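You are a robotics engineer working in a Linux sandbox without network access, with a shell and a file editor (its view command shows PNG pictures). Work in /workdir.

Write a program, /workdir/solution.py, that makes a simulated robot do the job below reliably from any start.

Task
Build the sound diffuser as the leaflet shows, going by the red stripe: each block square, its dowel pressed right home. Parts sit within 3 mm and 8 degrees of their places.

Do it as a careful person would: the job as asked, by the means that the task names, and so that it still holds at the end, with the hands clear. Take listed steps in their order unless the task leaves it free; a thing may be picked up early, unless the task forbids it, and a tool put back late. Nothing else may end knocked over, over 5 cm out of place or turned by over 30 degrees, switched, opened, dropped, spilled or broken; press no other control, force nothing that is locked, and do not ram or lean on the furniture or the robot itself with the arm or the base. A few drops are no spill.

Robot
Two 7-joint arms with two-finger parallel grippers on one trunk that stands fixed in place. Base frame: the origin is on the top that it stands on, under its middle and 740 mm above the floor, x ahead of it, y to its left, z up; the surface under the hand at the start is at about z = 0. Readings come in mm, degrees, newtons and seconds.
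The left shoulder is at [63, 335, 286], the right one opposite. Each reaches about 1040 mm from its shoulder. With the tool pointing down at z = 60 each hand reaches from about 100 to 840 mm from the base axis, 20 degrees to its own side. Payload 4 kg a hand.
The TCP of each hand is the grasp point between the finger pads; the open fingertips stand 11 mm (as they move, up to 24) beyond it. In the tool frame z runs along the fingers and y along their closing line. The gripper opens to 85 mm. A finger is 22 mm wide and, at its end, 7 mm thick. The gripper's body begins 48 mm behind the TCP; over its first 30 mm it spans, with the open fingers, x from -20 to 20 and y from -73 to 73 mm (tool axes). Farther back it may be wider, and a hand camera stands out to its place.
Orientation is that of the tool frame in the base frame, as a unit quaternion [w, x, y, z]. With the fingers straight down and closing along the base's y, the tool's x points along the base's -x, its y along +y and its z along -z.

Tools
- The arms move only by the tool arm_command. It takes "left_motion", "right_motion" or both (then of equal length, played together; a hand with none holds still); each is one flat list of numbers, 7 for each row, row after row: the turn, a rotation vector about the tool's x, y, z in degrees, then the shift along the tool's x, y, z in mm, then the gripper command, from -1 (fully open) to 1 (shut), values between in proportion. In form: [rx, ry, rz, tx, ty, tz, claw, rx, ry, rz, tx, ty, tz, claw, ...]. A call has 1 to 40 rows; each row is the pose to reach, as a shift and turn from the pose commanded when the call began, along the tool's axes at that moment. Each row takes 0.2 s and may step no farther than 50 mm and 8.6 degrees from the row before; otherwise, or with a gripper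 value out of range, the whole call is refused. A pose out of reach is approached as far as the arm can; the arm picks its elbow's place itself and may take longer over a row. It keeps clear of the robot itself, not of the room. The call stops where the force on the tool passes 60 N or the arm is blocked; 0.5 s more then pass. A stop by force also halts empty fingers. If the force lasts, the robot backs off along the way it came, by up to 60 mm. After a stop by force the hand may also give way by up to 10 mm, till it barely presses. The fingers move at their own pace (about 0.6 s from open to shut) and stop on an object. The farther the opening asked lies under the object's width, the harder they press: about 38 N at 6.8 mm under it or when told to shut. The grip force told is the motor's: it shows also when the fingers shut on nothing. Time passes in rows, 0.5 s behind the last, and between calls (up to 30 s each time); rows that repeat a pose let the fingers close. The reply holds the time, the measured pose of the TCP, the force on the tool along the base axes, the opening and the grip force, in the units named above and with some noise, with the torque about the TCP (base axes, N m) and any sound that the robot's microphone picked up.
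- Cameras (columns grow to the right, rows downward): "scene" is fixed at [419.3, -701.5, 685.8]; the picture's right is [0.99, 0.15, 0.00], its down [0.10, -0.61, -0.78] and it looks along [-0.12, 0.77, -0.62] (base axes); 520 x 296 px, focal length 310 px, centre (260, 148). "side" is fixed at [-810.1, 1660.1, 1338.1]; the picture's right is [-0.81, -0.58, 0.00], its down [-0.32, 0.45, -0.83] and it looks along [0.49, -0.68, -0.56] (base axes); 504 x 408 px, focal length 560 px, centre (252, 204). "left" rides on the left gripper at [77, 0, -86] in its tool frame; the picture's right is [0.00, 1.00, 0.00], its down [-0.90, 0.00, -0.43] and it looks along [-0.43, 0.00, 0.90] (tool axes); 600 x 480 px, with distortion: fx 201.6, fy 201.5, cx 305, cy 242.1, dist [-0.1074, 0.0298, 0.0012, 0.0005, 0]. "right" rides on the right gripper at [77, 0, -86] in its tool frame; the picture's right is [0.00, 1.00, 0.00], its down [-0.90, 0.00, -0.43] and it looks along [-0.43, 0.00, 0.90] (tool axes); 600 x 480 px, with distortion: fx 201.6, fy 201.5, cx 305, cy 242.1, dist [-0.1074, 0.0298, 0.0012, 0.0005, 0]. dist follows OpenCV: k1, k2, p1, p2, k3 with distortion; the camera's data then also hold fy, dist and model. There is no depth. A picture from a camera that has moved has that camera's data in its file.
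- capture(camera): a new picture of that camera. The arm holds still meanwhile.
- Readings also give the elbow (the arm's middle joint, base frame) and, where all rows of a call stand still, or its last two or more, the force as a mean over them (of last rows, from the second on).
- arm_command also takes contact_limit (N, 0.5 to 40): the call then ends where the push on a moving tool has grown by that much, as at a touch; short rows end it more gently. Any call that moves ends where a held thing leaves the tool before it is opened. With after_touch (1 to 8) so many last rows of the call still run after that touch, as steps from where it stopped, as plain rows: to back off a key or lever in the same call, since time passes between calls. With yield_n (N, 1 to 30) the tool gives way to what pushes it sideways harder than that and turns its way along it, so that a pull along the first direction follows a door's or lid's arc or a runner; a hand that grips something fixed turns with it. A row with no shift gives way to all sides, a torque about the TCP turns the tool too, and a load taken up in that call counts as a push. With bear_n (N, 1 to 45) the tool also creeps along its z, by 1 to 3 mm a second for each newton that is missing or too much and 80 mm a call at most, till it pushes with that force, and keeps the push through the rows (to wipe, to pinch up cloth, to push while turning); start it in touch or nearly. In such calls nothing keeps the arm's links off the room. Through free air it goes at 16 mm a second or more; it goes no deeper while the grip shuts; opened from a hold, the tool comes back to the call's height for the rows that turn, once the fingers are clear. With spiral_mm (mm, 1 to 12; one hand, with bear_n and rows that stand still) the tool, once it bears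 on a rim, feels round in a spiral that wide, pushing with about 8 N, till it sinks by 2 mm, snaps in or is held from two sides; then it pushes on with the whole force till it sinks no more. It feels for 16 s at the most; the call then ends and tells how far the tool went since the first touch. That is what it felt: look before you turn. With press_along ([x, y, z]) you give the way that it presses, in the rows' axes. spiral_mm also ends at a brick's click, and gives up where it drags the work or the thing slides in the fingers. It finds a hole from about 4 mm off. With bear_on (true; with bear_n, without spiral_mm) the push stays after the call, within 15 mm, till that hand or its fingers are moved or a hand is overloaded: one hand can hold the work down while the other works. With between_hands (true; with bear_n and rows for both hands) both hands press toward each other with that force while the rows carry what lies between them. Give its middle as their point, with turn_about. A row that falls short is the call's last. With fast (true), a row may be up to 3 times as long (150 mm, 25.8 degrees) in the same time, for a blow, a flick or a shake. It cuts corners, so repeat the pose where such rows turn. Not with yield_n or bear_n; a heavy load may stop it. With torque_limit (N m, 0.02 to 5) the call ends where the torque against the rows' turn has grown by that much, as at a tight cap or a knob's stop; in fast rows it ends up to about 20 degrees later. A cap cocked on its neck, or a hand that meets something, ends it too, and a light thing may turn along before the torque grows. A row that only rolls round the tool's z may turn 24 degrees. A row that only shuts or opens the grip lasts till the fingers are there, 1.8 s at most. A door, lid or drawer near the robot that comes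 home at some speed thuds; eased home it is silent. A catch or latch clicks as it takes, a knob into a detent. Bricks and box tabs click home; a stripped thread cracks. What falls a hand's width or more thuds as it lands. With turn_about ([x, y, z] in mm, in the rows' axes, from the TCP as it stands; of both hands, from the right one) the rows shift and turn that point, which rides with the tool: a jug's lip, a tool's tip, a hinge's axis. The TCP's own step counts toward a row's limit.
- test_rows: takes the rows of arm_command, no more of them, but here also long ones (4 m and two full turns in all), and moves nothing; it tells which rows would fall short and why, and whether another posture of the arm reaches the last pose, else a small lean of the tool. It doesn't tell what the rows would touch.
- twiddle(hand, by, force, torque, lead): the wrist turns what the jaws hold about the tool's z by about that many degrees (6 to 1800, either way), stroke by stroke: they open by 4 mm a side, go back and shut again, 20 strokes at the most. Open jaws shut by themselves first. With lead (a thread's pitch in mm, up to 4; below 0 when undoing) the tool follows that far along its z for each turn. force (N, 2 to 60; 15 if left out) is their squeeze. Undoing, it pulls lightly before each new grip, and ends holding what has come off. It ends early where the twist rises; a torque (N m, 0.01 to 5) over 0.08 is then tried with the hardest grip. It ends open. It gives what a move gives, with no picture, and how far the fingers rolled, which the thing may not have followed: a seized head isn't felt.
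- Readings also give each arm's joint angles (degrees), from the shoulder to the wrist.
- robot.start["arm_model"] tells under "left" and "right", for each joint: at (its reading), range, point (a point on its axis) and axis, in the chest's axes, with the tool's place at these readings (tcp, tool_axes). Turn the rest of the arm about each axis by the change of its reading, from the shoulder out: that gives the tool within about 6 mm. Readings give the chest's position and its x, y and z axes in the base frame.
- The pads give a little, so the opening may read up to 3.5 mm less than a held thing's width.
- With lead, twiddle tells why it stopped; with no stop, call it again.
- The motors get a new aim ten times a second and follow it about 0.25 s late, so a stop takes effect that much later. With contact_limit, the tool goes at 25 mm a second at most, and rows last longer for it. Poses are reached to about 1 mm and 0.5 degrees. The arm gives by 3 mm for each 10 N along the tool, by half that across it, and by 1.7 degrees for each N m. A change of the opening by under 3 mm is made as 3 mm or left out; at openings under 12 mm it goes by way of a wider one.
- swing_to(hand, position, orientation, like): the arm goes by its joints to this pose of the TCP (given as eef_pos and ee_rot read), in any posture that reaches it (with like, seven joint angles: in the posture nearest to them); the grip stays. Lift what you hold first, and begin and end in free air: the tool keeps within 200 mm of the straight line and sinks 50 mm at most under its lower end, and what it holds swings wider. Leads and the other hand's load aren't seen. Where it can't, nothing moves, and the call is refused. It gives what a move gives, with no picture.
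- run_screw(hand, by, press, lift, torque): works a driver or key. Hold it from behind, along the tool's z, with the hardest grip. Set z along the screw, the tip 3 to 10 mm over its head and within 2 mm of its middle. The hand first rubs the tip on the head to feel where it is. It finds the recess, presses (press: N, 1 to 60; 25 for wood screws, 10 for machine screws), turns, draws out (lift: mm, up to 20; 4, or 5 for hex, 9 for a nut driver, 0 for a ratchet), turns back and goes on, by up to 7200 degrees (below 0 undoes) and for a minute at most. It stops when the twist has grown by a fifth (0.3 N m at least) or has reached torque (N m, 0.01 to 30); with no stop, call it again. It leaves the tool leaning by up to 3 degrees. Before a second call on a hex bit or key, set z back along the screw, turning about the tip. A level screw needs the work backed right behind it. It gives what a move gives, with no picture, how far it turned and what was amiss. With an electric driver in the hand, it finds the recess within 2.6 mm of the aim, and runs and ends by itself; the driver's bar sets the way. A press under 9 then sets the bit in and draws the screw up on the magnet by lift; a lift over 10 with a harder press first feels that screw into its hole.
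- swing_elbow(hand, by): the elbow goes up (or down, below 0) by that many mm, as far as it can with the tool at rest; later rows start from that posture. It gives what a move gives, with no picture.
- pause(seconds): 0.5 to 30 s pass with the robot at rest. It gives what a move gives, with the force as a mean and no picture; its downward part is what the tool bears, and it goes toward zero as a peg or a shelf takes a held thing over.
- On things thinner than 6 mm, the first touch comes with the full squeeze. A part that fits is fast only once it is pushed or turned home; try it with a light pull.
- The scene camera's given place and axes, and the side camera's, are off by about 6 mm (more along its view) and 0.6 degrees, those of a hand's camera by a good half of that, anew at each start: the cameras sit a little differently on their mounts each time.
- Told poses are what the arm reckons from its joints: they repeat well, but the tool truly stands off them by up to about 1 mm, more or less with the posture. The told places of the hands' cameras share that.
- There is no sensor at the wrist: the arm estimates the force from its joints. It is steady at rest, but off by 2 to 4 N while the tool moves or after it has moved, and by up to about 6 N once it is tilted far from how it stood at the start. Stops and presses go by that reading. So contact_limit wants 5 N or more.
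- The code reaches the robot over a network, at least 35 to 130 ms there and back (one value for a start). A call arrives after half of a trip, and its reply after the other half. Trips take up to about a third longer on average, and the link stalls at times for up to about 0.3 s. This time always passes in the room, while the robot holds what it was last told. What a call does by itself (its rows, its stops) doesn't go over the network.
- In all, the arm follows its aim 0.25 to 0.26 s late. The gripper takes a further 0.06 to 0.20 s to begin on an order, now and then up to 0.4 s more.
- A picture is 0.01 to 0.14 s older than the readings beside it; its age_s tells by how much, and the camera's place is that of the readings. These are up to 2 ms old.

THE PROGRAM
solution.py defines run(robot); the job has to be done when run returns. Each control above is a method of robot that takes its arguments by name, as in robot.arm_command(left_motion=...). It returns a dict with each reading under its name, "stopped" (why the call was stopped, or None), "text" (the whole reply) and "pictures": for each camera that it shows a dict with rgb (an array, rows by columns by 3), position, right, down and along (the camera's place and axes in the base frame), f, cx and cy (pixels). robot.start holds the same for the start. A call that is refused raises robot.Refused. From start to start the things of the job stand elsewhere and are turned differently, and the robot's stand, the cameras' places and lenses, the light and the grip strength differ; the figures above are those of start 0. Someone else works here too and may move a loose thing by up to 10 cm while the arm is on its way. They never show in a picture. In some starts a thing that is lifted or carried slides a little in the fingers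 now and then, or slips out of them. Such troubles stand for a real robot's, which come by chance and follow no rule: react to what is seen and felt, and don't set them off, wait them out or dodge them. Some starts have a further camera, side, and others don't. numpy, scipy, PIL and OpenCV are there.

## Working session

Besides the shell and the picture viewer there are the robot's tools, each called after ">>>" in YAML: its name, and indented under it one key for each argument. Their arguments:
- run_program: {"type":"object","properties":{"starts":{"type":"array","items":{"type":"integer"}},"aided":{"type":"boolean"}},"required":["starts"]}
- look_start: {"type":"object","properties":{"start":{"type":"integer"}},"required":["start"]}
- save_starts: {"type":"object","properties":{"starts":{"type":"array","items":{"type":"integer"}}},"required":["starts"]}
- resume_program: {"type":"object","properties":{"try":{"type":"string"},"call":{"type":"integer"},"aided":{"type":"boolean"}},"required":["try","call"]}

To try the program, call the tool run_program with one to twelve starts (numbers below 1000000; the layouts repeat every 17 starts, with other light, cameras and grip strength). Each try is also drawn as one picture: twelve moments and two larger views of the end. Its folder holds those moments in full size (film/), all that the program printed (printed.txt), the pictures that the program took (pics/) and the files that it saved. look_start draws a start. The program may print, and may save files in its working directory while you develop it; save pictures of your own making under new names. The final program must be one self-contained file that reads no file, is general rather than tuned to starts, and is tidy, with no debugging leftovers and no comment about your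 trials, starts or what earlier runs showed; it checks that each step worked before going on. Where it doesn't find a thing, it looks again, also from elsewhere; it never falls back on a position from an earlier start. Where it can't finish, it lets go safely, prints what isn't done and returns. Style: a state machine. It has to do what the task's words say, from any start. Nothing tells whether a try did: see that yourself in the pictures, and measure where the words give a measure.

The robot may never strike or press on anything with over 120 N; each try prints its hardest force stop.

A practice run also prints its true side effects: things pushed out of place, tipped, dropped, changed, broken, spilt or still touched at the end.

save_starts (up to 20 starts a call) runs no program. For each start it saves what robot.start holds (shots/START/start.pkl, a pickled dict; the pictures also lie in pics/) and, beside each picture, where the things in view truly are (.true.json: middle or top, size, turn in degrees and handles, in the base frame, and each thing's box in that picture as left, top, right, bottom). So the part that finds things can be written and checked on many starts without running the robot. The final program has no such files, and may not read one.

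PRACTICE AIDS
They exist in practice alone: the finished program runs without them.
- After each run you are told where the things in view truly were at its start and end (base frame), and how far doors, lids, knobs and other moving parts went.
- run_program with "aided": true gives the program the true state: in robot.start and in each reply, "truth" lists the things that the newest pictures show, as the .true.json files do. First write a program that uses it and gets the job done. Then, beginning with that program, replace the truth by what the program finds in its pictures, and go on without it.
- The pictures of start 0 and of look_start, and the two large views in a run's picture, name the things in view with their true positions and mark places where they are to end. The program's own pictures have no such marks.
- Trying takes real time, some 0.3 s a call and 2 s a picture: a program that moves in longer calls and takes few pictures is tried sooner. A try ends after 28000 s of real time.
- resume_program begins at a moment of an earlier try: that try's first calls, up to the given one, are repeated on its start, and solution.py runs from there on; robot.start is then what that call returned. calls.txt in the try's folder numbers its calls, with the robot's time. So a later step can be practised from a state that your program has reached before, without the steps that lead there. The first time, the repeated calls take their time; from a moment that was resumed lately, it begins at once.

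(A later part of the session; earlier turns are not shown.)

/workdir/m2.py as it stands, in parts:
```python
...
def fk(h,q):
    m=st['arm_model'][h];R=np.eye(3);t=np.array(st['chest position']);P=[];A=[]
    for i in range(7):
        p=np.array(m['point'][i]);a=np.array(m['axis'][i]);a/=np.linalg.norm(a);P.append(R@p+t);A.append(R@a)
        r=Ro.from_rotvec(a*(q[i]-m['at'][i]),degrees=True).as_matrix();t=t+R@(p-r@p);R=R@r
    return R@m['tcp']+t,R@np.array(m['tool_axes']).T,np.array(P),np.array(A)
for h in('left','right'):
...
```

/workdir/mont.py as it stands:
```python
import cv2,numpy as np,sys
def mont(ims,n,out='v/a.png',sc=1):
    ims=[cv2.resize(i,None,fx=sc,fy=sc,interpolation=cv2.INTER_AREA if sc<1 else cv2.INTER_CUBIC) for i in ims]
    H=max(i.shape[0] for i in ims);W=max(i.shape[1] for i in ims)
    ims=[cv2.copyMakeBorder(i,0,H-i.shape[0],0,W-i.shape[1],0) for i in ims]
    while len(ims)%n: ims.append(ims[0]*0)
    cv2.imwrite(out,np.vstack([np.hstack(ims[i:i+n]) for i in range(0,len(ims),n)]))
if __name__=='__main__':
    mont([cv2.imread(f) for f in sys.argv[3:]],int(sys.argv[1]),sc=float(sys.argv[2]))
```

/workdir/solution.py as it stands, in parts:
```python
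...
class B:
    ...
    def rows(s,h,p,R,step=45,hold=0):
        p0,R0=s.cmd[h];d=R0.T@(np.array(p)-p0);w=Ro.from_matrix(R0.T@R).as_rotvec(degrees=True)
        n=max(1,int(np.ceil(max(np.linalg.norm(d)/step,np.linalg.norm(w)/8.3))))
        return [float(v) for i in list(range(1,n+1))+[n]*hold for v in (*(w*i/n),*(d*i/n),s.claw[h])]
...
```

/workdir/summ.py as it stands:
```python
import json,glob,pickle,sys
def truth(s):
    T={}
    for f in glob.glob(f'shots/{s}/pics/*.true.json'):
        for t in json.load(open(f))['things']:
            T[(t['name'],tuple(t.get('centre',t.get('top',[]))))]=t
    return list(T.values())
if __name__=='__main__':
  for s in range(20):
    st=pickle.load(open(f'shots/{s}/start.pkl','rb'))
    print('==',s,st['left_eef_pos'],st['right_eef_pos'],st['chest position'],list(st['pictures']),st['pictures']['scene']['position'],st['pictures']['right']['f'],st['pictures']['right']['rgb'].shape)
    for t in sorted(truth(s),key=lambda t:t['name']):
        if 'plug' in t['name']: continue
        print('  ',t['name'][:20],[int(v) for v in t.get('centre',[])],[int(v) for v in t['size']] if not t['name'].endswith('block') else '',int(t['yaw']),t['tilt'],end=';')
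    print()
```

```bash
cd /workdir; head -12 runs/004_start0/printed.txt | cut -c1-330; ls runs/004_start0/pics/*png | tr '\n' ' '
```

```text
 r 2.3 [ 299.6 -119.9  330. ] err [-0.4  0.1  0. ] [0. 0. 0.] F [0.2, 0.0, -0.1] 85.2 0.0 [41.3, 1.5, 0.4, 100.8, 0.0, 77.7, 139.1] {} 2.3
 l 4.5 [299.6 329.6 329.8] err [-0.4 -0.4 -0.2] [ 0.11 -0.34 -0.11] F [0.7, -1.0, 0.9] 85.2 0.0 [98.2, 26.5, 132.4, 112.2, -19.3, 86.1, -141.3] {} 2.0
swing r 14.7 [300.1 -69.  299.7] err [ 0.1  1.  -0.3] [-0.02 -0.11  0.03] F [-0.4, 0.5, 2.8] 85.2 0.1 [9.5, 3.2, 8.4, 133.6, -65.4, 65.0, -49.0] {} 8.4
swing l 16.8 [299.8 130.1 199.8] err [-0.2  0.1 -0.2] [-0.11  0.    0.11] F [-0.4, -1.4, 0.5] 85.2 0.1 [101.4, 47.6, 106.6, 120.7, -45.8, 80.6, -158.1] {} 2.7
 l 19.6 [300.  130.4 200. ] err [0.  0.4 0. ] [-0.23  0.    0.23] F [-0.5, -1.6, 0.7] 0.0 27.3 [101.4, 47.5, 106.7, 120.8, -45.9, 80.6, -158.0] {} 1.6
 l 21.5 [300.  130.5 200. ] err [0.  0.5 0. ] [ -0.08  -0.08 -45.23] F [0.7, -0.6, 1.3] 85.2 0.0 [84.9, 78.0, 132.3, 120.5, -54.7, 117.5, -175.6] {} 2.3
sync l 22.5 [300.1 130.5 200.2] err [0.1 0.5 0.2] [ -0.08  -0.08 -45.33] F [0.7, -0.6, 1.4] 85.2 0.1 [84.8, 77.8, 132.2, 120.5, -54.7, 117.5, -175.5] {} 1.6
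 l 24.8 [300.1 130.8 200. ] err [ 0.   0.3 -0.2] [ 0.    0.   -0.23] F [0.3, -1.2, 1.5] 85.2 0.1 [93.8, 64.7, 120.0, 120.6, -52.6, 99.9, -142.7] {} 2.2
sync l 25.9 [300.1 130.8 200. ] err [ 0.   0.3 -0.2] [ 0.11  0.   -0.23] F [0.2, -1.3, 1.5] 85.2 0.1 [93.8, 64.8, 120.0, 120.6, -52.6, 99.9, -142.7] {} 1.0
 l 29.0 [299.7 130.  200. ] err [-0.3  0.   0. ] [-0.32  0.16 -0.  ] F [0.3, -0.7, 0.7] 85.2 0.1 [102.1, 44.7, 104.5, 120.8, -44.4, 77.9, -70.3] {} 2.9
 l 30.7 [299.8 130.  200. ] err [-0.2  0.   0. ] [-0.32  0.16 -0.  ] F [0.4, -0.7, 0.8] 40.4 0.2 [102.1, 44.7, 104.5, 120.8, -44.4, 77.9, -70.4] {} 1.2
 l 32.4 [299.8 130.  200. ] err [-0.2  0.   0. ] [-0.32  0.16 -0.  ] F [0.3, -0.7, 0.7] 0.0 26.9 [102.1, 44.7, 104.5, 120.8, -44.4, 77.9, -70.4] {} 1.4
runs/004_start0/pics/000_left.png runs/004_start0/pics/000_right.png runs/004_start0/pics/000_scene.png runs/004_start0/pics/000_side.png runs/004_start0/pics/007_right.png runs/004_start0/pics/009_right.png runs/004_start0/pics/013_right.png runs/004_start0/pics/018_right.png runs/004_start0/pics/020_right.png runs/004_start0/pics/021_left.png runs/004_start0/pics/023_right.png runs/004_start0/pics/026_right.png runs/004_start0/pics/028_right.png runs/004_start0/pics/032_right.png runs/004_start0/pics/035_right.png runs/004_start0/pics/037_right.png runs/004_start0/pics/039_right.png runs/004_start0/pics/042_right.png 
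```

```bash
cd /workdir; cat > mlib.py <<'E'
import pickle,numpy as np,cv2
from scipy.spatial.transform import Rotation as Ro
from mont import mont
np.set_printoptions(precision=2,suppress=True,linewidth=200)
D0=np.array([1.165,-1.355,2.75,-.223,.384,-.281])
def proj(p,X,d=D0):
    Rc=np.array([p['right'],p['down'],p['along']]).T
    o=p['position']+Rc@d[:3];Rc=Rc@Ro.from_rotvec(d[3:],degrees=True).as_matrix()
    c=(X-o)@Rc;x=c[...,0]/c[...,2];y=c[...,1]/c[...,2];r=x*x+y*y;k1,k2,p1,p2,_=p['dist'];k=1+k1*r+k2*r*r
    return np.stack([(x*k+2*p1*x*y+p2*(r+2*x*x))*p['f']+p['cx']-.5,(y*k+p1*(r+2*y*y)+2*p2*x*y)*p['fy']+p['cy']-.5],-1)
def ortho(p,o,a,b,ra,rb,s,gam=1,grid=20):
    A,B=np.meshgrid(np.arange(*ra,1/s),np.arange(*rb,1/s));X=np.array(o)+A[...,None]*a+B[...,None]*b
    im=cv2.remap(p['rgb'][...,::-1].copy(),proj(p,X).astype(np.float32),None,cv2.INTER_CUBIC);im=(255*(im/255.)**gam).astype(np.uint8)
    for u in range(ra[0],ra[1],grid):
        cv2.putText(im,str(u),(int((u-ra[0])*s),10),0,.35,(0,255,0))
        for v in range(rb[0],rb[1],grid):
            cv2.circle(im,(int((u-ra[0])*s),int((v-rb[0])*s)),1,(0,255,0));cv2.putText(im,str(v),(0,int((v-rb[0])*s)),0,.35,(0,255,0))
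    return im
def pics(f): return [r['pictures'][k['camera']] for n,k,r,*_ in pickle.load(open(f,'rb')) if n=='capture']
E
python3 -c "
from mlib import *
P=pics('runs/004_start0/log.pkl')
ims=[ortho(P[i],[300,130,z],[-1,0,0],[0,0,-1],(-140,140),(-260,40),2,.55) for i,z in[(0,200),(8,330),(7,330),(3,200),(4,200),(6,200)]]
mont(ims,3)
mont([P[i]['rgb'][...,::-1] for i in (10,11,12,13)],2,'v/b.png',1.2)
"
```

```text
(no output)
```

View /workdir/v/a.png

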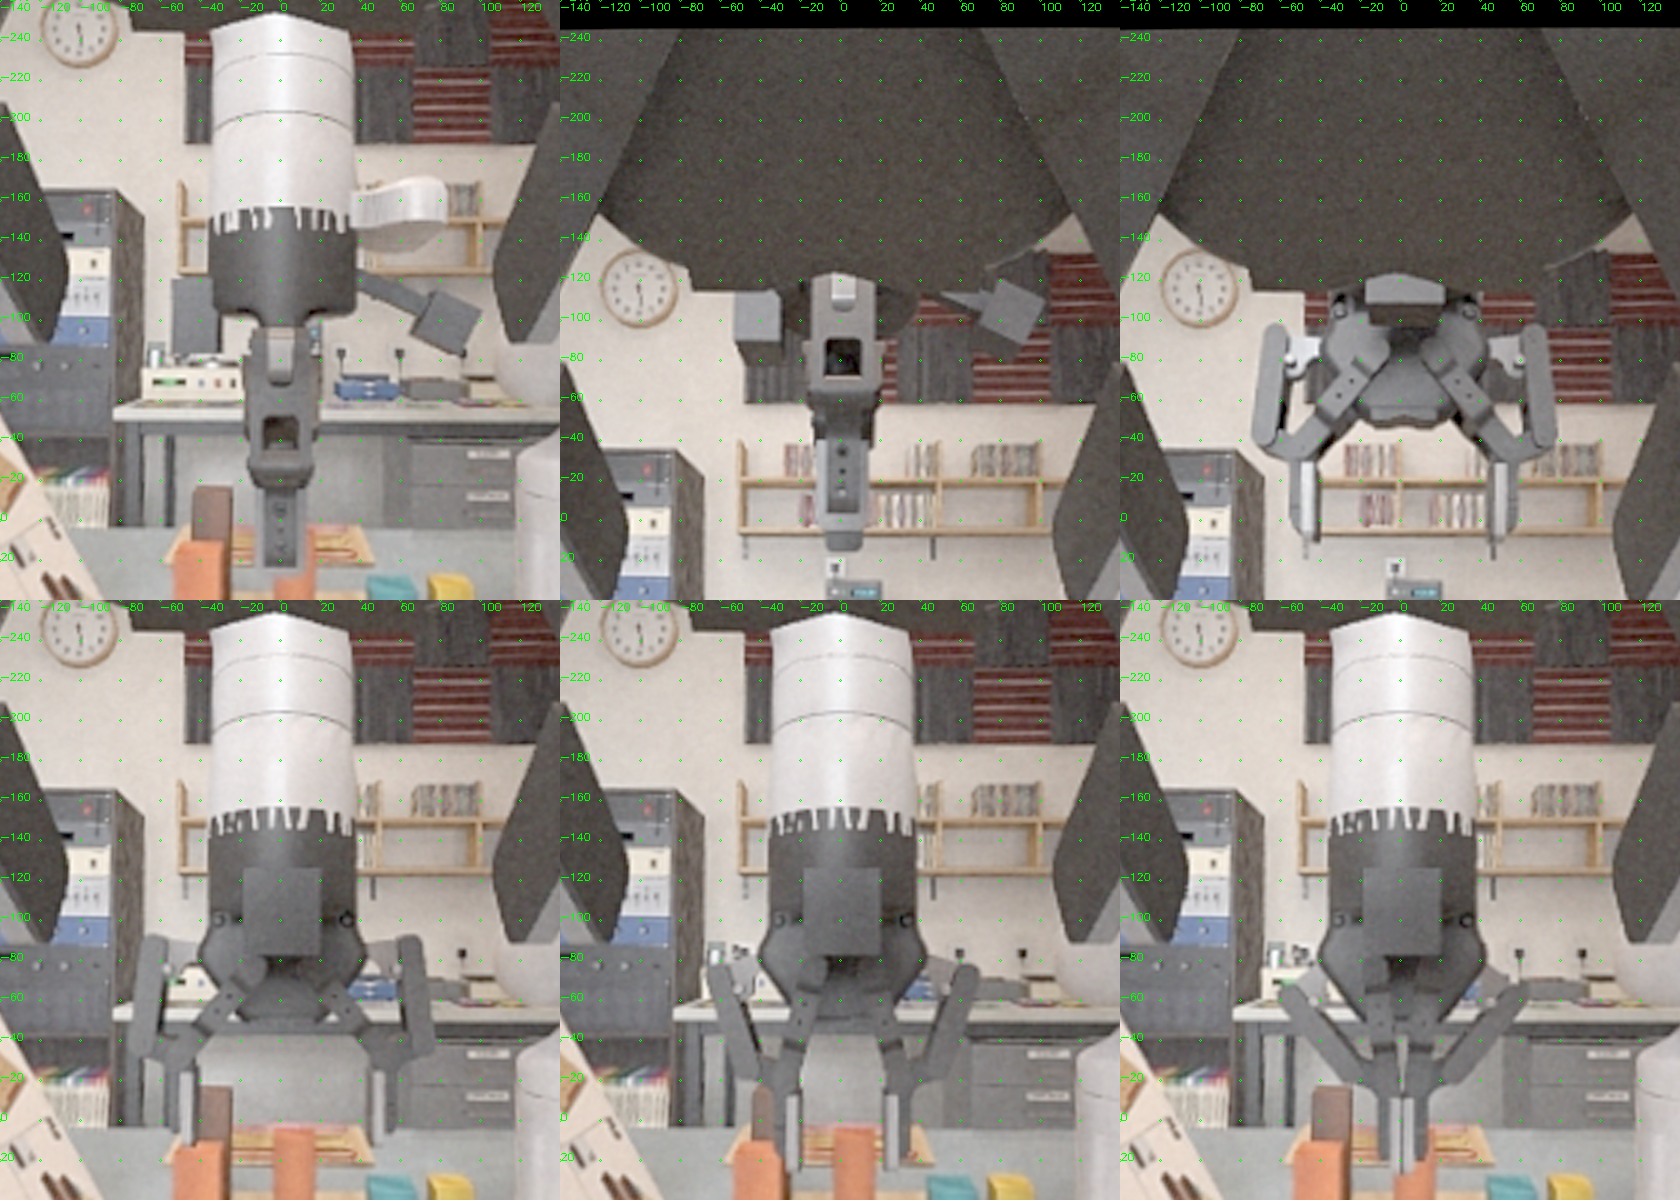

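View /workdir/v/b.png

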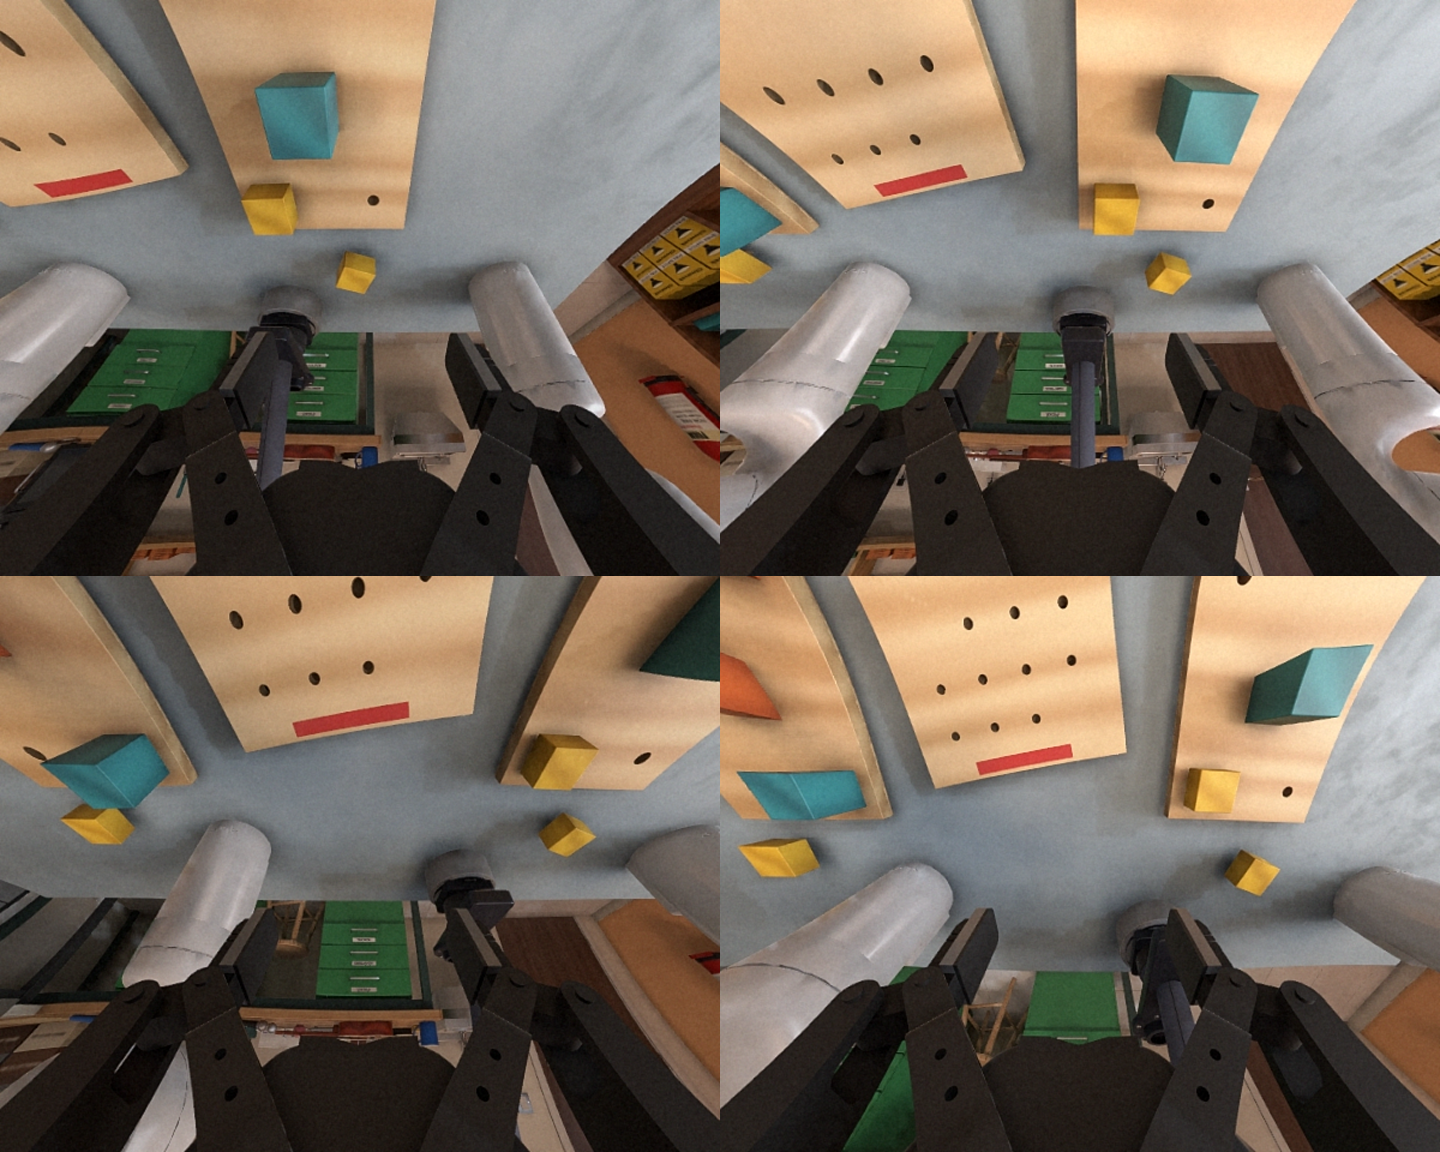

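```bash
cd /workdir; cat > m3.py <<'E'
from mlib import *
from summ import truth
from scipy.optimize import minimize
P=pics('runs/002_start0/log.pkl')[:8]+pics('runs/003_start0/log.pkl')[4:7]
def frame(c,yaw,d,t):
    R=Ro.from_euler('z',yaw,degrees=True).as_matrix();a=R[:,0];back=R[:,1];t=np.radians(t)
    return np.array([c[0],c[1],0])+back*d,a,back*np.sin(t)+np.array([0,0,np.cos(t)])
A,B=np.meshgrid(np.arange(-100,200,2.),np.arange(10,230,2.))
def cost(x,sig):
    o,a,b=frame([559,224],x[2],x[0],x[1]);o[2]=-1;X=o+A[...,None]*a+B[...,None]*b;I=[]
    for p in P:
        u=proj(p,X).astype(np.float32);g=cv2.remap(p['rgb'][...,2].astype(np.float32),u,None,1)
        ok=(u[...,0]>5)&(u[...,0]<595)&(u[...,1]>5)&(u[...,1]<255)
        g=np.log(cv2.GaussianBlur(g,(0,0),sig)+10);g-=cv2.GaussianBlur(g,(0,0),sig*3);g[cv2.erode(ok.astype(np.uint8),np.ones((9,9)))==0]=np.nan;I.append(g)
    I=np.array(I);return np.nanmean(np.minimum(abs(I-np.nanmean(I,0)),.2))
import warnings;warnings.simplefilter('ignore')
x=[-95,25,-89]
for sig in(2,1):
    x=minimize(cost,x,args=(sig,),method='Nelder-Mead',options=dict(maxfev=120)).x;print(x)
o,a,b=frame([559,224],x[2],x[0],x[1]);o[2]=-1
st=pickle.load(open('shots/0/start.pkl','rb'))
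ims=[ortho(p,o,a,-b,(-240,240),(-320,20),1.7) for p in(P[0],P[7])]
Q=pics('runs/003_start0/log.pkl')
ims.append(ortho(Q[-1],[0,0,0],np.array([1,0,0]),np.array([0,0,-1]),(-240,240),(-320,20),1.7,.6))
ims.append(cv2.resize(cv2.imread('runs/002_start0/film/00_0s.png')[40:260,300:560],None,fx=2.6,fy=2.6,interpolation=cv2.INTER_CUBIC))
mont(ims,2)
ims=[]
for s in range(17):
    st=pickle.load(open(f'shots/{s}/start.pkl','rb'));t=[t for t in truth(s) if 'leaflet' in t['name']][0]
    o,a,b=frame(t['centre'],t['yaw'],x[0],x[1])
    for c in('left','right'): ims.append(ortho(st['pictures'][c],o,a,-b,(50,210),(-130,0),.9,grid=1000))
mont(ims,10,'v/b.png')
E
python3 m3.py
```

```text
[-99.26  29.77 -88.37]
[-99.25  29.87 -88.46]
```

View /workdir/v/a.png

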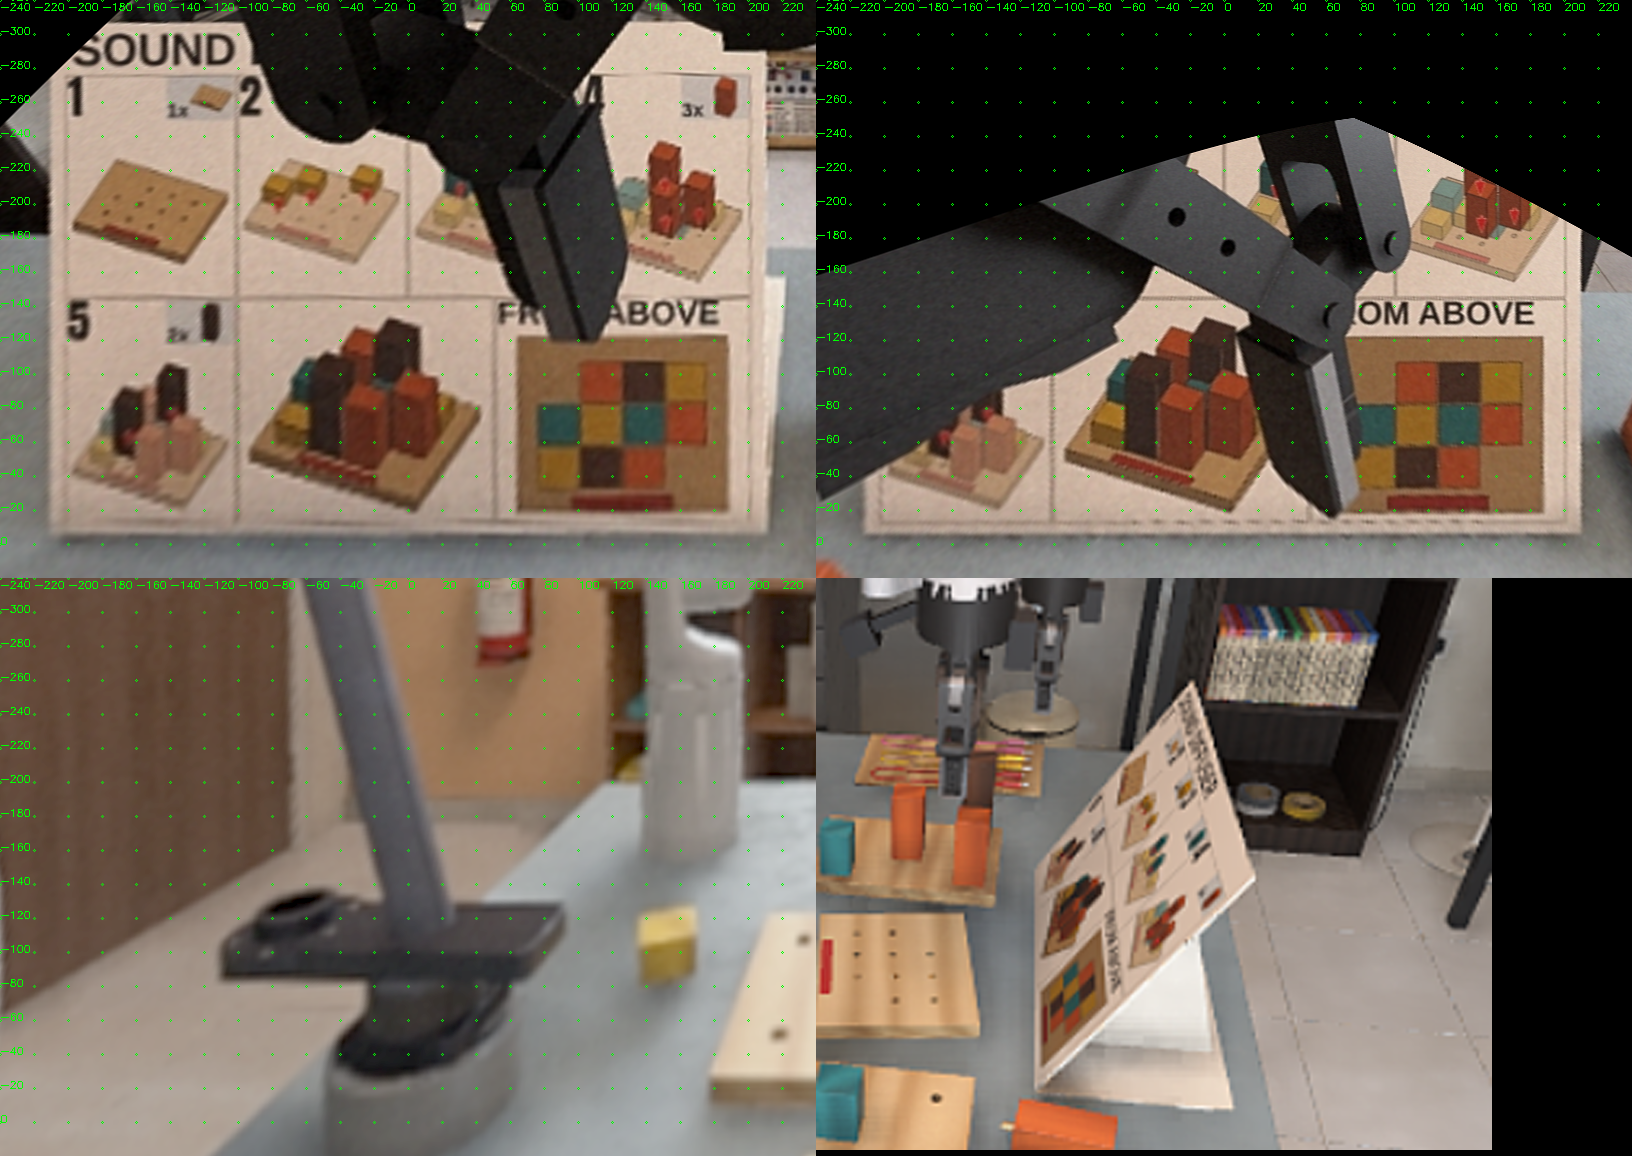

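View /workdir/v/b.png

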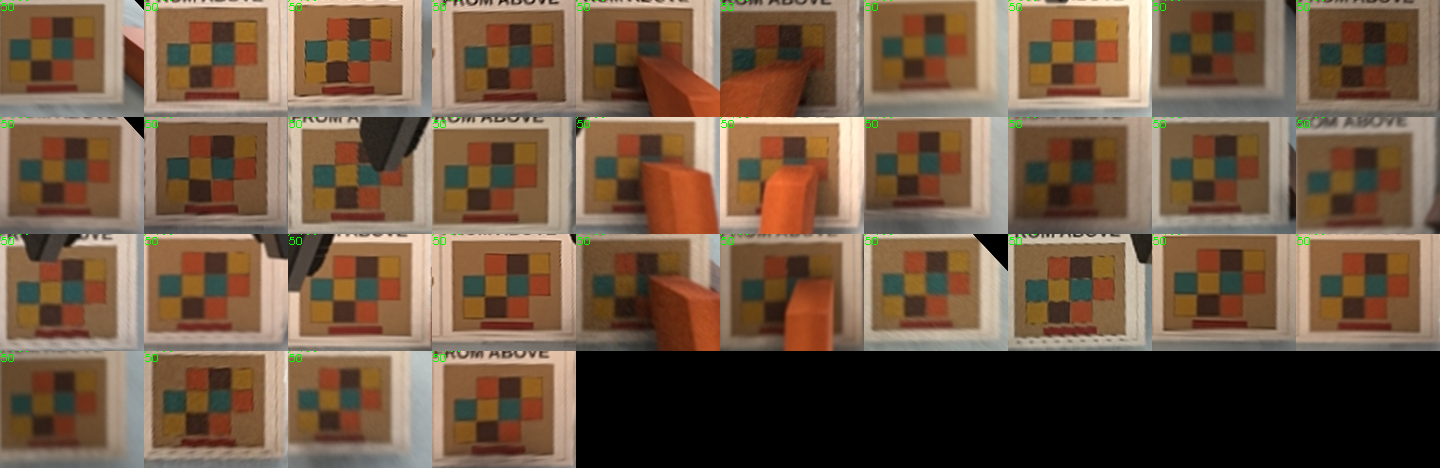

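```bash
cd /workdir; mkdir -p src; cat > src/a_head.py <<'E'
"""Builds the sound diffuser: ten dowelled blocks go into a drilled backing, shortest first.

The hand cameras find the backing, the leaflet and every block in whatever way it lies. A planner
picks a hand and a grip with which the block can be both lifted and set upright into its hole; a
block that allows no such grip is first laid down elsewhere. `Builder` is the state machine.

Units are mm, degrees and newtons. A pose is a 4 x 4 matrix in the base frame unless it says
otherwise, and most helpers take whole stacks of them.
"""
import itertools
from dataclasses import dataclass, field

import cv2
import numpy as np
from scipy import ndimage
from scipy.optimize import least_squares
from scipy.spatial.transform import Rotation

# ---------------------------------------------------------------------------------- the kit

HEIGHT = {"short": 30.0, "medium": 60.0, "long": 90.0, "tall": 120.0}  # in the leaflet's order
WIDTH = 40.0
DOWEL_LENGTH = 13.0
DOWEL_RADIUS = 4.0

# The leaflet's view from above, with the red stripe below the last row.
LEAFLET_PLAN = ((None, "long", "tall", "short"),
                ("medium", "short", "medium", "long"),
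                ("short", "tall", "long", None))
PLAN = {(column, 2 - row): kind for row, kinds in enumerate(LEAFLET_PLAN)
        for column, kind in enumerate(kinds) if kind}

# The backing's frame lies in the middle of its top face, with the stripe toward -y.
PITCH = 42.0
HOLES = {cell: np.array([(cell[0] - 1.5) * PITCH, (cell[1] - 1) * PITCH, 0.0]) for cell in PLAN}
BACKING_HALF = np.array([104.0, 87.0, 10.0])
STRIPE_Y, STRIPE_HALF = -77.0, (50.0, 6.0)
BOARD_TOP = 20.0  # of the backing and of the racks

# The leaflet's frame lies on the table under the middle of its lower edge, with y to its back.
LEAFLET_HALF_WIDTH, LEAFLET_SLOPE, LEAFLET_LEAN, LEAFLET_DEPTH = 210.0, 306.0, 30.0, 196.0

E
cat > src/b_geometry.py <<'E'
# ---------------------------------------------------------------------------------- geometry

CORNERS = np.array(list(itertools.product((-1.0, 1.0), repeat=3)))
UP = np.array([0.0, 0.0, 1.0])
DOWN = np.diag([-1.0, 1.0, -1.0, 1.0])  # the tool pointing down, its camera toward the robot


def shift(x=0.0, y=0.0, z=0.0):
    offset = np.stack(np.broadcast_arrays(x, y, z), -1)
    pose = np.tile(np.eye(4), offset.shape[:-1] + (1, 1))
    pose[..., :3, 3] = offset
    return pose


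def turn(axis, angle):
    angle = np.radians(angle)
    i, j = {"x": (1, 2), "y": (2, 0), "z": (0, 1)}[axis]
    pose = np.tile(np.eye(4), np.shape(angle) + (1, 1))
    pose[..., i, i] = pose[..., j, j] = np.cos(angle)
    pose[..., j, i] = np.sin(angle)
    pose[..., i, j] = -np.sin(angle)
    return pose


def from_vector(vector):
    """The pose of a shift (first three numbers) and a rotation vector (last three)."""
    vector = np.array(vector, float)
    pose = shift(*np.moveaxis(vector[..., :3], -1, 0))
    turns = Rotation.from_rotvec(vector[..., 3:].reshape(-1, 3), degrees=True).as_matrix()
    pose[..., :3, :3] = turns.reshape(vector.shape[:-1] + (3, 3))
    return pose


def to_vector(pose):
    return np.r_[pose[:3, 3], Rotation.from_matrix(pose[:3, :3]).as_rotvec(degrees=True)]


def inverse(pose):
    return np.linalg.inv(pose)


def place_of(pose):
    return pose[..., :3, 3]


def yaw_of(pose):
    return np.degrees(np.arctan2(pose[..., 1, 0], pose[..., 0, 0]))


def apply(pose, points):
    return points @ np.swapaxes(pose[..., :3, :3], -1, -2) + pose[..., None, :3, 3]


def length(vectors):
    return np.sqrt((np.asarray(vectors) ** 2).sum(-1))


def unit(vectors):
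    return vectors / np.maximum(length(vectors), 1e-9)[..., None]


def line_between(start, end, step_mm, step_degrees=8.0):
    """Poses along the straight way from start (left out) to end."""
    change = to_vector(inverse(start) @ end)
    count = int(max(length(change[:3]) / step_mm, length(change[3:]) / step_degrees)) + 1
    return start @ from_vector(np.arange(1, count + 1)[:, None] / count * change)


@dataclass
class Boxes:
    poses: np.ndarray = field(default_factory=lambda: np.zeros((0, 4, 4)))
    halves: np.ndarray = field(default_factory=lambda: np.zeros((0, 3)))

    @classmethod
    def spanning(cls, *spans):
        """Boxes from their (x0, x1, y0, y1, z0, z1)."""
        spans = np.array(spans, float).reshape(-1, 3, 2)
        return cls(shift(*spans.mean(-1).T), np.ptp(spans, axis=-1) / 2)

    def __add__(self, other):
        return Boxes(np.concatenate([self.poses, other.poses]),
                     np.concatenate([self.halves, other.halves]))

    def at(self, pose):
        return Boxes(pose @ self.poses, self.halves)

    def grown(self, margin):
        return Boxes(self.poses, self.halves + margin)

    def corners(self):
        return apply(self.poses, CORNERS * self.halves[:, None])

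    def distances(self, points):
        """From each box (rows) to each point (columns); zero inside."""
        outside = np.abs(apply(inverse(self.poses), points)) - self.halves[:, None]
        return length(np.maximum(outside, 0.0))

    def hide(self, eye, points):
        """Whether a box lies between the eye and each point."""
        into = inverse(self.poses)
        start = apply(into, eye[None])
        ray = apply(into, points) - start
        ray[np.abs(ray) < 1e-9] = 1e-9
        low, high = (-self.halves[:, None] - start) / ray, (self.halves[:, None] - start) / ray
        enters, leaves = np.minimum(low, high).max(-1), np.maximum(low, high).min(-1)
        return ((enters < leaves) & (enters < 1.0) & (leaves > 0.0)).any(0)


def box_gaps(poses_a, halves_a, poses_b, halves_b):
    """The widest gap along a separating axis, for pairs of boxes; below zero they overlap."""
    axes = np.swapaxes(poses_a[:, :3, :3], 1, 2)
    rot = axes @ poses_b[:, :3, :3]
    offset = axes @ (place_of(poses_b) - place_of(poses_a))[..., None]
    size, a, b = np.abs(rot), halves_a[:, :, None], halves_b[:, None, :]
    faces_a = np.abs(offset[..., 0]) - halves_a - (size * b).sum(2)
    faces_b = np.abs((rot * offset).sum(1)) - halves_b - (size * a).sum(1)
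    j, k = [1, 2, 0], [2, 0, 1]
    edges = (np.abs(offset[:, k] * rot[:, j] - offset[:, j] * rot[:, k])
             - a[:, j] * size[:, k] - a[:, k] * size[:, j]
             - b[..., j] * size[..., k] - b[..., k] * size[..., j])
    edges = np.where(size < 0.999, edges / np.sqrt(np.maximum(1 - rot ** 2, 1e-6)), -np.inf)
    return np.maximum(np.maximum(faces_a, faces_b).max(1), edges.max((1, 2)))


E
cat > src/c_arm.py <<'E'
# ---------------------------------------------------------------------------------- the robot

FULL_OPENING = 85.0
FINGER_HALF_WIDTH, PAD_LENGTH = 11.0, 38.0
LINK_RADIUS = 55.0
MAST = (Boxes.spanning((-55, 55, -55, 55, 0, 55), (-95, 82, -28, 28, 55, 115))
        + Boxes.spanning((-18, 18, -18, 18, 0, 900)).at(shift(8, 0, 110) @ turn("y", -13)))


def fingertip(opening):
    """How far the fingertips stand beyond the TCP: they swing forward as they shut."""
    return -32.4 + np.sqrt(57.15 ** 2 - (opening / 2 - 5.4) ** 2)


def hand_boxes(opening):
    """The gripper with its camera and the last link, in the tool's frame."""
    pad, tip, side = opening / 2, fingertip(opening), FINGER_HALF_WIDTH
    spans = []
    for s in (-1, 1):
        spans += [(-side, side, s * pad, s * (pad + 7), tip - 6, tip),
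                  (-side, side, s * pad, s * (pad + 13), tip - PAD_LENGTH, tip - 5),
                  (-15, 15, s * (pad + 1), s * (pad + 31), tip - 54, tip - PAD_LENGTH),
                  (-20, 20, s * (pad + 1), s * (58 + 0.38 * pad), -92, tip - 52)]
    return Boxes.spanning(*spans, (-20, 20, -43, 43, -96, -48), (-38, 38, -38, 38, -260, -96),
                          (-54, -20, -18, 18, -120, -80), (36, 98, -23, 23, -124, -78),
                          (30, 74, -46, 46, -172, -140))


class Kinematics:
    """One arm: shoulder, elbow and wrist, with roll and pitch joints taking turns."""

    ELBOW_ROLLS = np.array([0.0, 35.0, -35.0, 70.0, -70.0])
    LIMIT_MARGIN = np.array([8.0, 8.0, 8.0, 2.0, 6.0, 3.0, 6.0])

    def __init__(self, model, chest):
        self.limits = np.array(model["range"], float)
        self.points = apply(chest, np.array(model["point"], float))
        self.axes = unit(np.array(model["axis"], float) @ chest[:3, :3].T)
        tool = shift(*model["tcp"])
        tool[:3, :3] = Rotation.from_matrix(np.array(model["tool_axes"]).T).as_matrix()
        self.tool = chest @ tool
        tool, points, axes = self.chain(-np.array([model["at"]], float))
        self.tool, self.points, self.axes = tool[0], points[0], axes[0]  # at zero angles
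        self.signs = np.sign(self.axes.sum(1))
        self.shoulder = np.r_[self.points[0, :2], self.points[1, 2]]
        self.upper_arm, self.forearm = np.diff(self.points[[1, 3, 5], 2])
        self.wrist_length = self.tool[2, 3] - self.points[5, 2]
        self.column = np.linspace(self.shoulder * [1, 1, 0], self.shoulder, 10)

    def chain(self, joints):
        """The tool's pose and the joints' points and axes, for rows of joint angles."""
        pose = np.tile(np.eye(4), (len(joints), 1, 1))
        points, axes = [], []
        for point, axis, angles in zip(self.points, self.axes, joints.T):
            points.append(pose[:, :3, :3] @ point + place_of(pose))
            axes.append(pose[:, :3, :3] @ axis)
            about = from_vector(angles[:, None] * np.r_[0, 0, 0, axis])
            pose = pose @ shift(*point) @ about @ shift(*-point)
        return pose @ self.tool, np.stack(points, 1), np.stack(axes, 1)

    def follow(self, joints, goals, steps=3):
        """Joint angles for nearby poses by the least joint motion, as the arm follows rows."""
        for _ in range(steps):
            tool, points, axes = self.chain(joints)
            moves = np.concatenate([np.cross(axes, place_of(tool)[:, None] - points) / 1e3, axes], 2)
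            twist = Rotation.from_matrix(goals[:, :3, :3] @ np.swapaxes(tool[:, :3, :3], 1, 2))
            error = np.c_[(place_of(goals) - place_of(tool)) / 1e3, twist.as_rotvec()]
            normal = np.swapaxes(moves, 1, 2) @ moves + 1e-5 * np.eye(6)
            joints = joints + np.degrees(moves @ np.linalg.solve(normal, error[..., None]))[..., 0]
        return joints

    def rough_postures(self, goals):
        """Several postures for each pose, leaving out the small offsets between the links."""
        wrist = place_of(goals) - self.wrist_length * goals[:, :3, 2] - self.shoulder
        x, y, z = wrist.T[..., None]
        roll = np.radians(self.ELBOW_ROLLS) + 0 * x
        bend = ((x * x + y * y + z * z - self.upper_arm ** 2 - self.forearm ** 2)
                / (2 * self.upper_arm * self.forearm))
        elbow = np.arccos(np.clip(bend, -1, 1)) + 0 * roll
        out, along = self.forearm * np.sin(elbow), self.upper_arm + self.forearm * np.cos(elbow)
        ahead, aside = out * np.cos(roll), out * np.sin(roll)
        reach_squared = x * x + y * y - aside ** 2
        reach = np.sqrt(np.maximum(reach_squared, 0))
        pitch = np.arctan2(reach, z) - np.arctan2(ahead, along)
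        arm = np.degrees([np.arctan2(y, x) - np.arctan2(aside, reach), pitch, roll, elbow])
        forearm = turn("z", arm[0]) @ turn("y", arm[1]) @ turn("z", arm[2]) @ turn("y", arm[3])
        rest = (np.swapaxes(forearm, -1, -2)[..., :3, :3]
                @ (goals[:, None, :3, :3] @ self.tool[:3, :3].T))
        postures = []
        for s in (1, -1):
            hand = np.degrees([np.arctan2(s * rest[..., 1, 2], s * rest[..., 0, 2]),
                               s * np.arccos(np.clip(rest[..., 2, 2], -1, 1)),
                               np.arctan2(s * rest[..., 2, 1], -s * rest[..., 2, 0])])
            joints = (np.moveaxis(np.r_[arm, hand], 0, -1) * self.signs + 180) % 360 - 180
            joints[(np.abs(bend) > 0.96) | (reach_squared < 0)] = np.nan
            postures.append(joints)
        return np.concatenate(postures, 1)

    def room(self, joints):
        """Degrees left to the nearest joint limit, beyond a margin; not a number if out of reach."""
        free = np.minimum(joints - self.limits[:, 0], self.limits[:, 1] - joints)
        return (free - self.LIMIT_MARGIN).min(-1)

    def strain(self, joints):
        """How much a posture is to be avoided: the elbow swung out or a joint near its limit."""
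        room = self.room(joints)
        strain = (np.abs(joints[..., 2]) / 40 + np.maximum(12 - room, 0) / 4
                  + np.maximum(35 - joints[..., 3], 0) / 10 + (joints[..., 5] < -20))
        return np.where(room > 0, strain, np.inf)

    def body(self, joints):
        """The tool's poses and the middles of balls that cover upper arm and forearm."""
        tool, points, _ = self.chain(joints)
        upper = np.linspace(points[:, 1], points[:, 3], 8, axis=1)[:, 1:]
        fore = np.linspace(points[:, 3], points[:, 5], 7, axis=1)[:, 1:]
        return tool, np.concatenate([upper, fore], 1)


E
cat > collect_tail.py <<'E'
import pickle,time
def quat(T):
    x,y,z,w=Rotation.from_matrix(T[:3,:3]).as_quat(); return [float(w),float(x),float(y),float(z)]
def run(robot):
    st=robot.start;log=[('start',{},st)];last=[st];t0=time.time();print('t0',t0)
    chest=shift(*st['chest position']);chest[:3,:3]=Rotation.from_matrix(np.array(st['chest axes']).T).as_matrix()
    K={h:Kinematics(st['arm_model'][h],chest) for h in('left','right')}
    def call(n,**k):
        r=getattr(robot,n)(**k);log.append((n,k,r))
        if 'time' in r:last[0]=r
        return r
    def go(h,T,pic=True):
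        k=K[h];q0=np.array(last[0][h+'_joint angles']);Q=k.rough_postures(T[None])[0];Q=Q[np.isfinite(k.strain(Q))]
        Q=k.follow(Q,np.tile(T,(len(Q),1,1)));q=Q[np.argmin(k.strain(Q)+abs(Q-q0).max(1)/30)]
        t=last[0]['time']
        try:r=call('swing_to',hand=h,position=place_of(T).tolist(),orientation=quat(T),like=q.tolist())
        except robot.Refused as e: print('REFUSED',e);return
        print(h,q.round(),(r[h+'_joint angles']-q).round(),abs(q-q0).max().round(),round(r['time']-t,1),r['stopped'])
        if pic:call('capture',camera=h)
    call('arm_command',**{h+'_motion':[v for i in(1,2,3) for v in(0,0,0,0,0,-max(0,320-st[h+'_eef_pos'][2])*i/3,-1)] for h in K})
    B=[t for t in st['truth'] if 'backing' in t['name']][0]['centre']
    go('left',shift(330,480,320)@DOWN);go('right',shift(330,-480,320)@DOWN) 
    for h,s in(('left',1),('right',-1)):
        go(h,shift(330,170*s,320)@turn('z',-50*s)@DOWN)
        go(h,shift(B[0],B[1],180)@turn('z',-90*s)@DOWN)
        go(h,shift(B[0]-20,B[1],180)@turn('z',-175*s)@turn('y',-15)@DOWN)
        go(h,shift(330,300*s,320)@turn('z',-140*s)@DOWN)
        if s>0:go(h,shift(300,520*s,320)@turn('z',-90*s)@DOWN,False)
    pickle.dump(log,open('log.pkl','wb'));print(time.time()-t0)
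E
cat src/a_head.py src/b_geometry.py src/c_arm.py collect_tail.py > solution.py
python3 - <<'E'
import pickle,numpy as np
from solution import *
st=pickle.load(open('shots/0/start.pkl','rb'))
for h in('left','right'):
    k=Kinematics(st['arm_model'][h],shift(*st['chest position']))
    T=shift(330,100,200)@turn('z',40)@turn('y',20)@DOWN
    Q=k.rough_postures(T[None])[0];print(Q.round()[:3]);print(abs(k.chain(Q)[0]-T).max((1,2)).round(1));Q=k.follow(Q,np.tile(T,(len(Q),1,1)));print(abs(k.chain(Q)[0]-T).max((1,2)).round(3))
E
```

```text
[[ 25.  19.   0. 109. -20.  63. 126.]
 [ 51.  22.  35. 109. -32.  68. 139.]
 [ -1.  22. -35. 109.  -8.  60. 112.]]
[ 1.2  5.2  7.  10.2 12.2  0.5  5.3  6.6 10.1 11.6]
[0. 0. 0. 0. 0. 0. 0. 0. 0. 0.]
[[  55.   47.    0.   59.   -5.   94.  166.]
 [  40.   50.  -35.   59.   17.   96.  150.]
 [  69.   50.   35.   59.  -27.   98. -179.]]
[ 1.   5.7  5.7 10.6 10.5  0.3  5.6  5.6 10.4 10.5]
[0. 0. 0. 0. 0. 0. 0. 0. 0. 0.]
```

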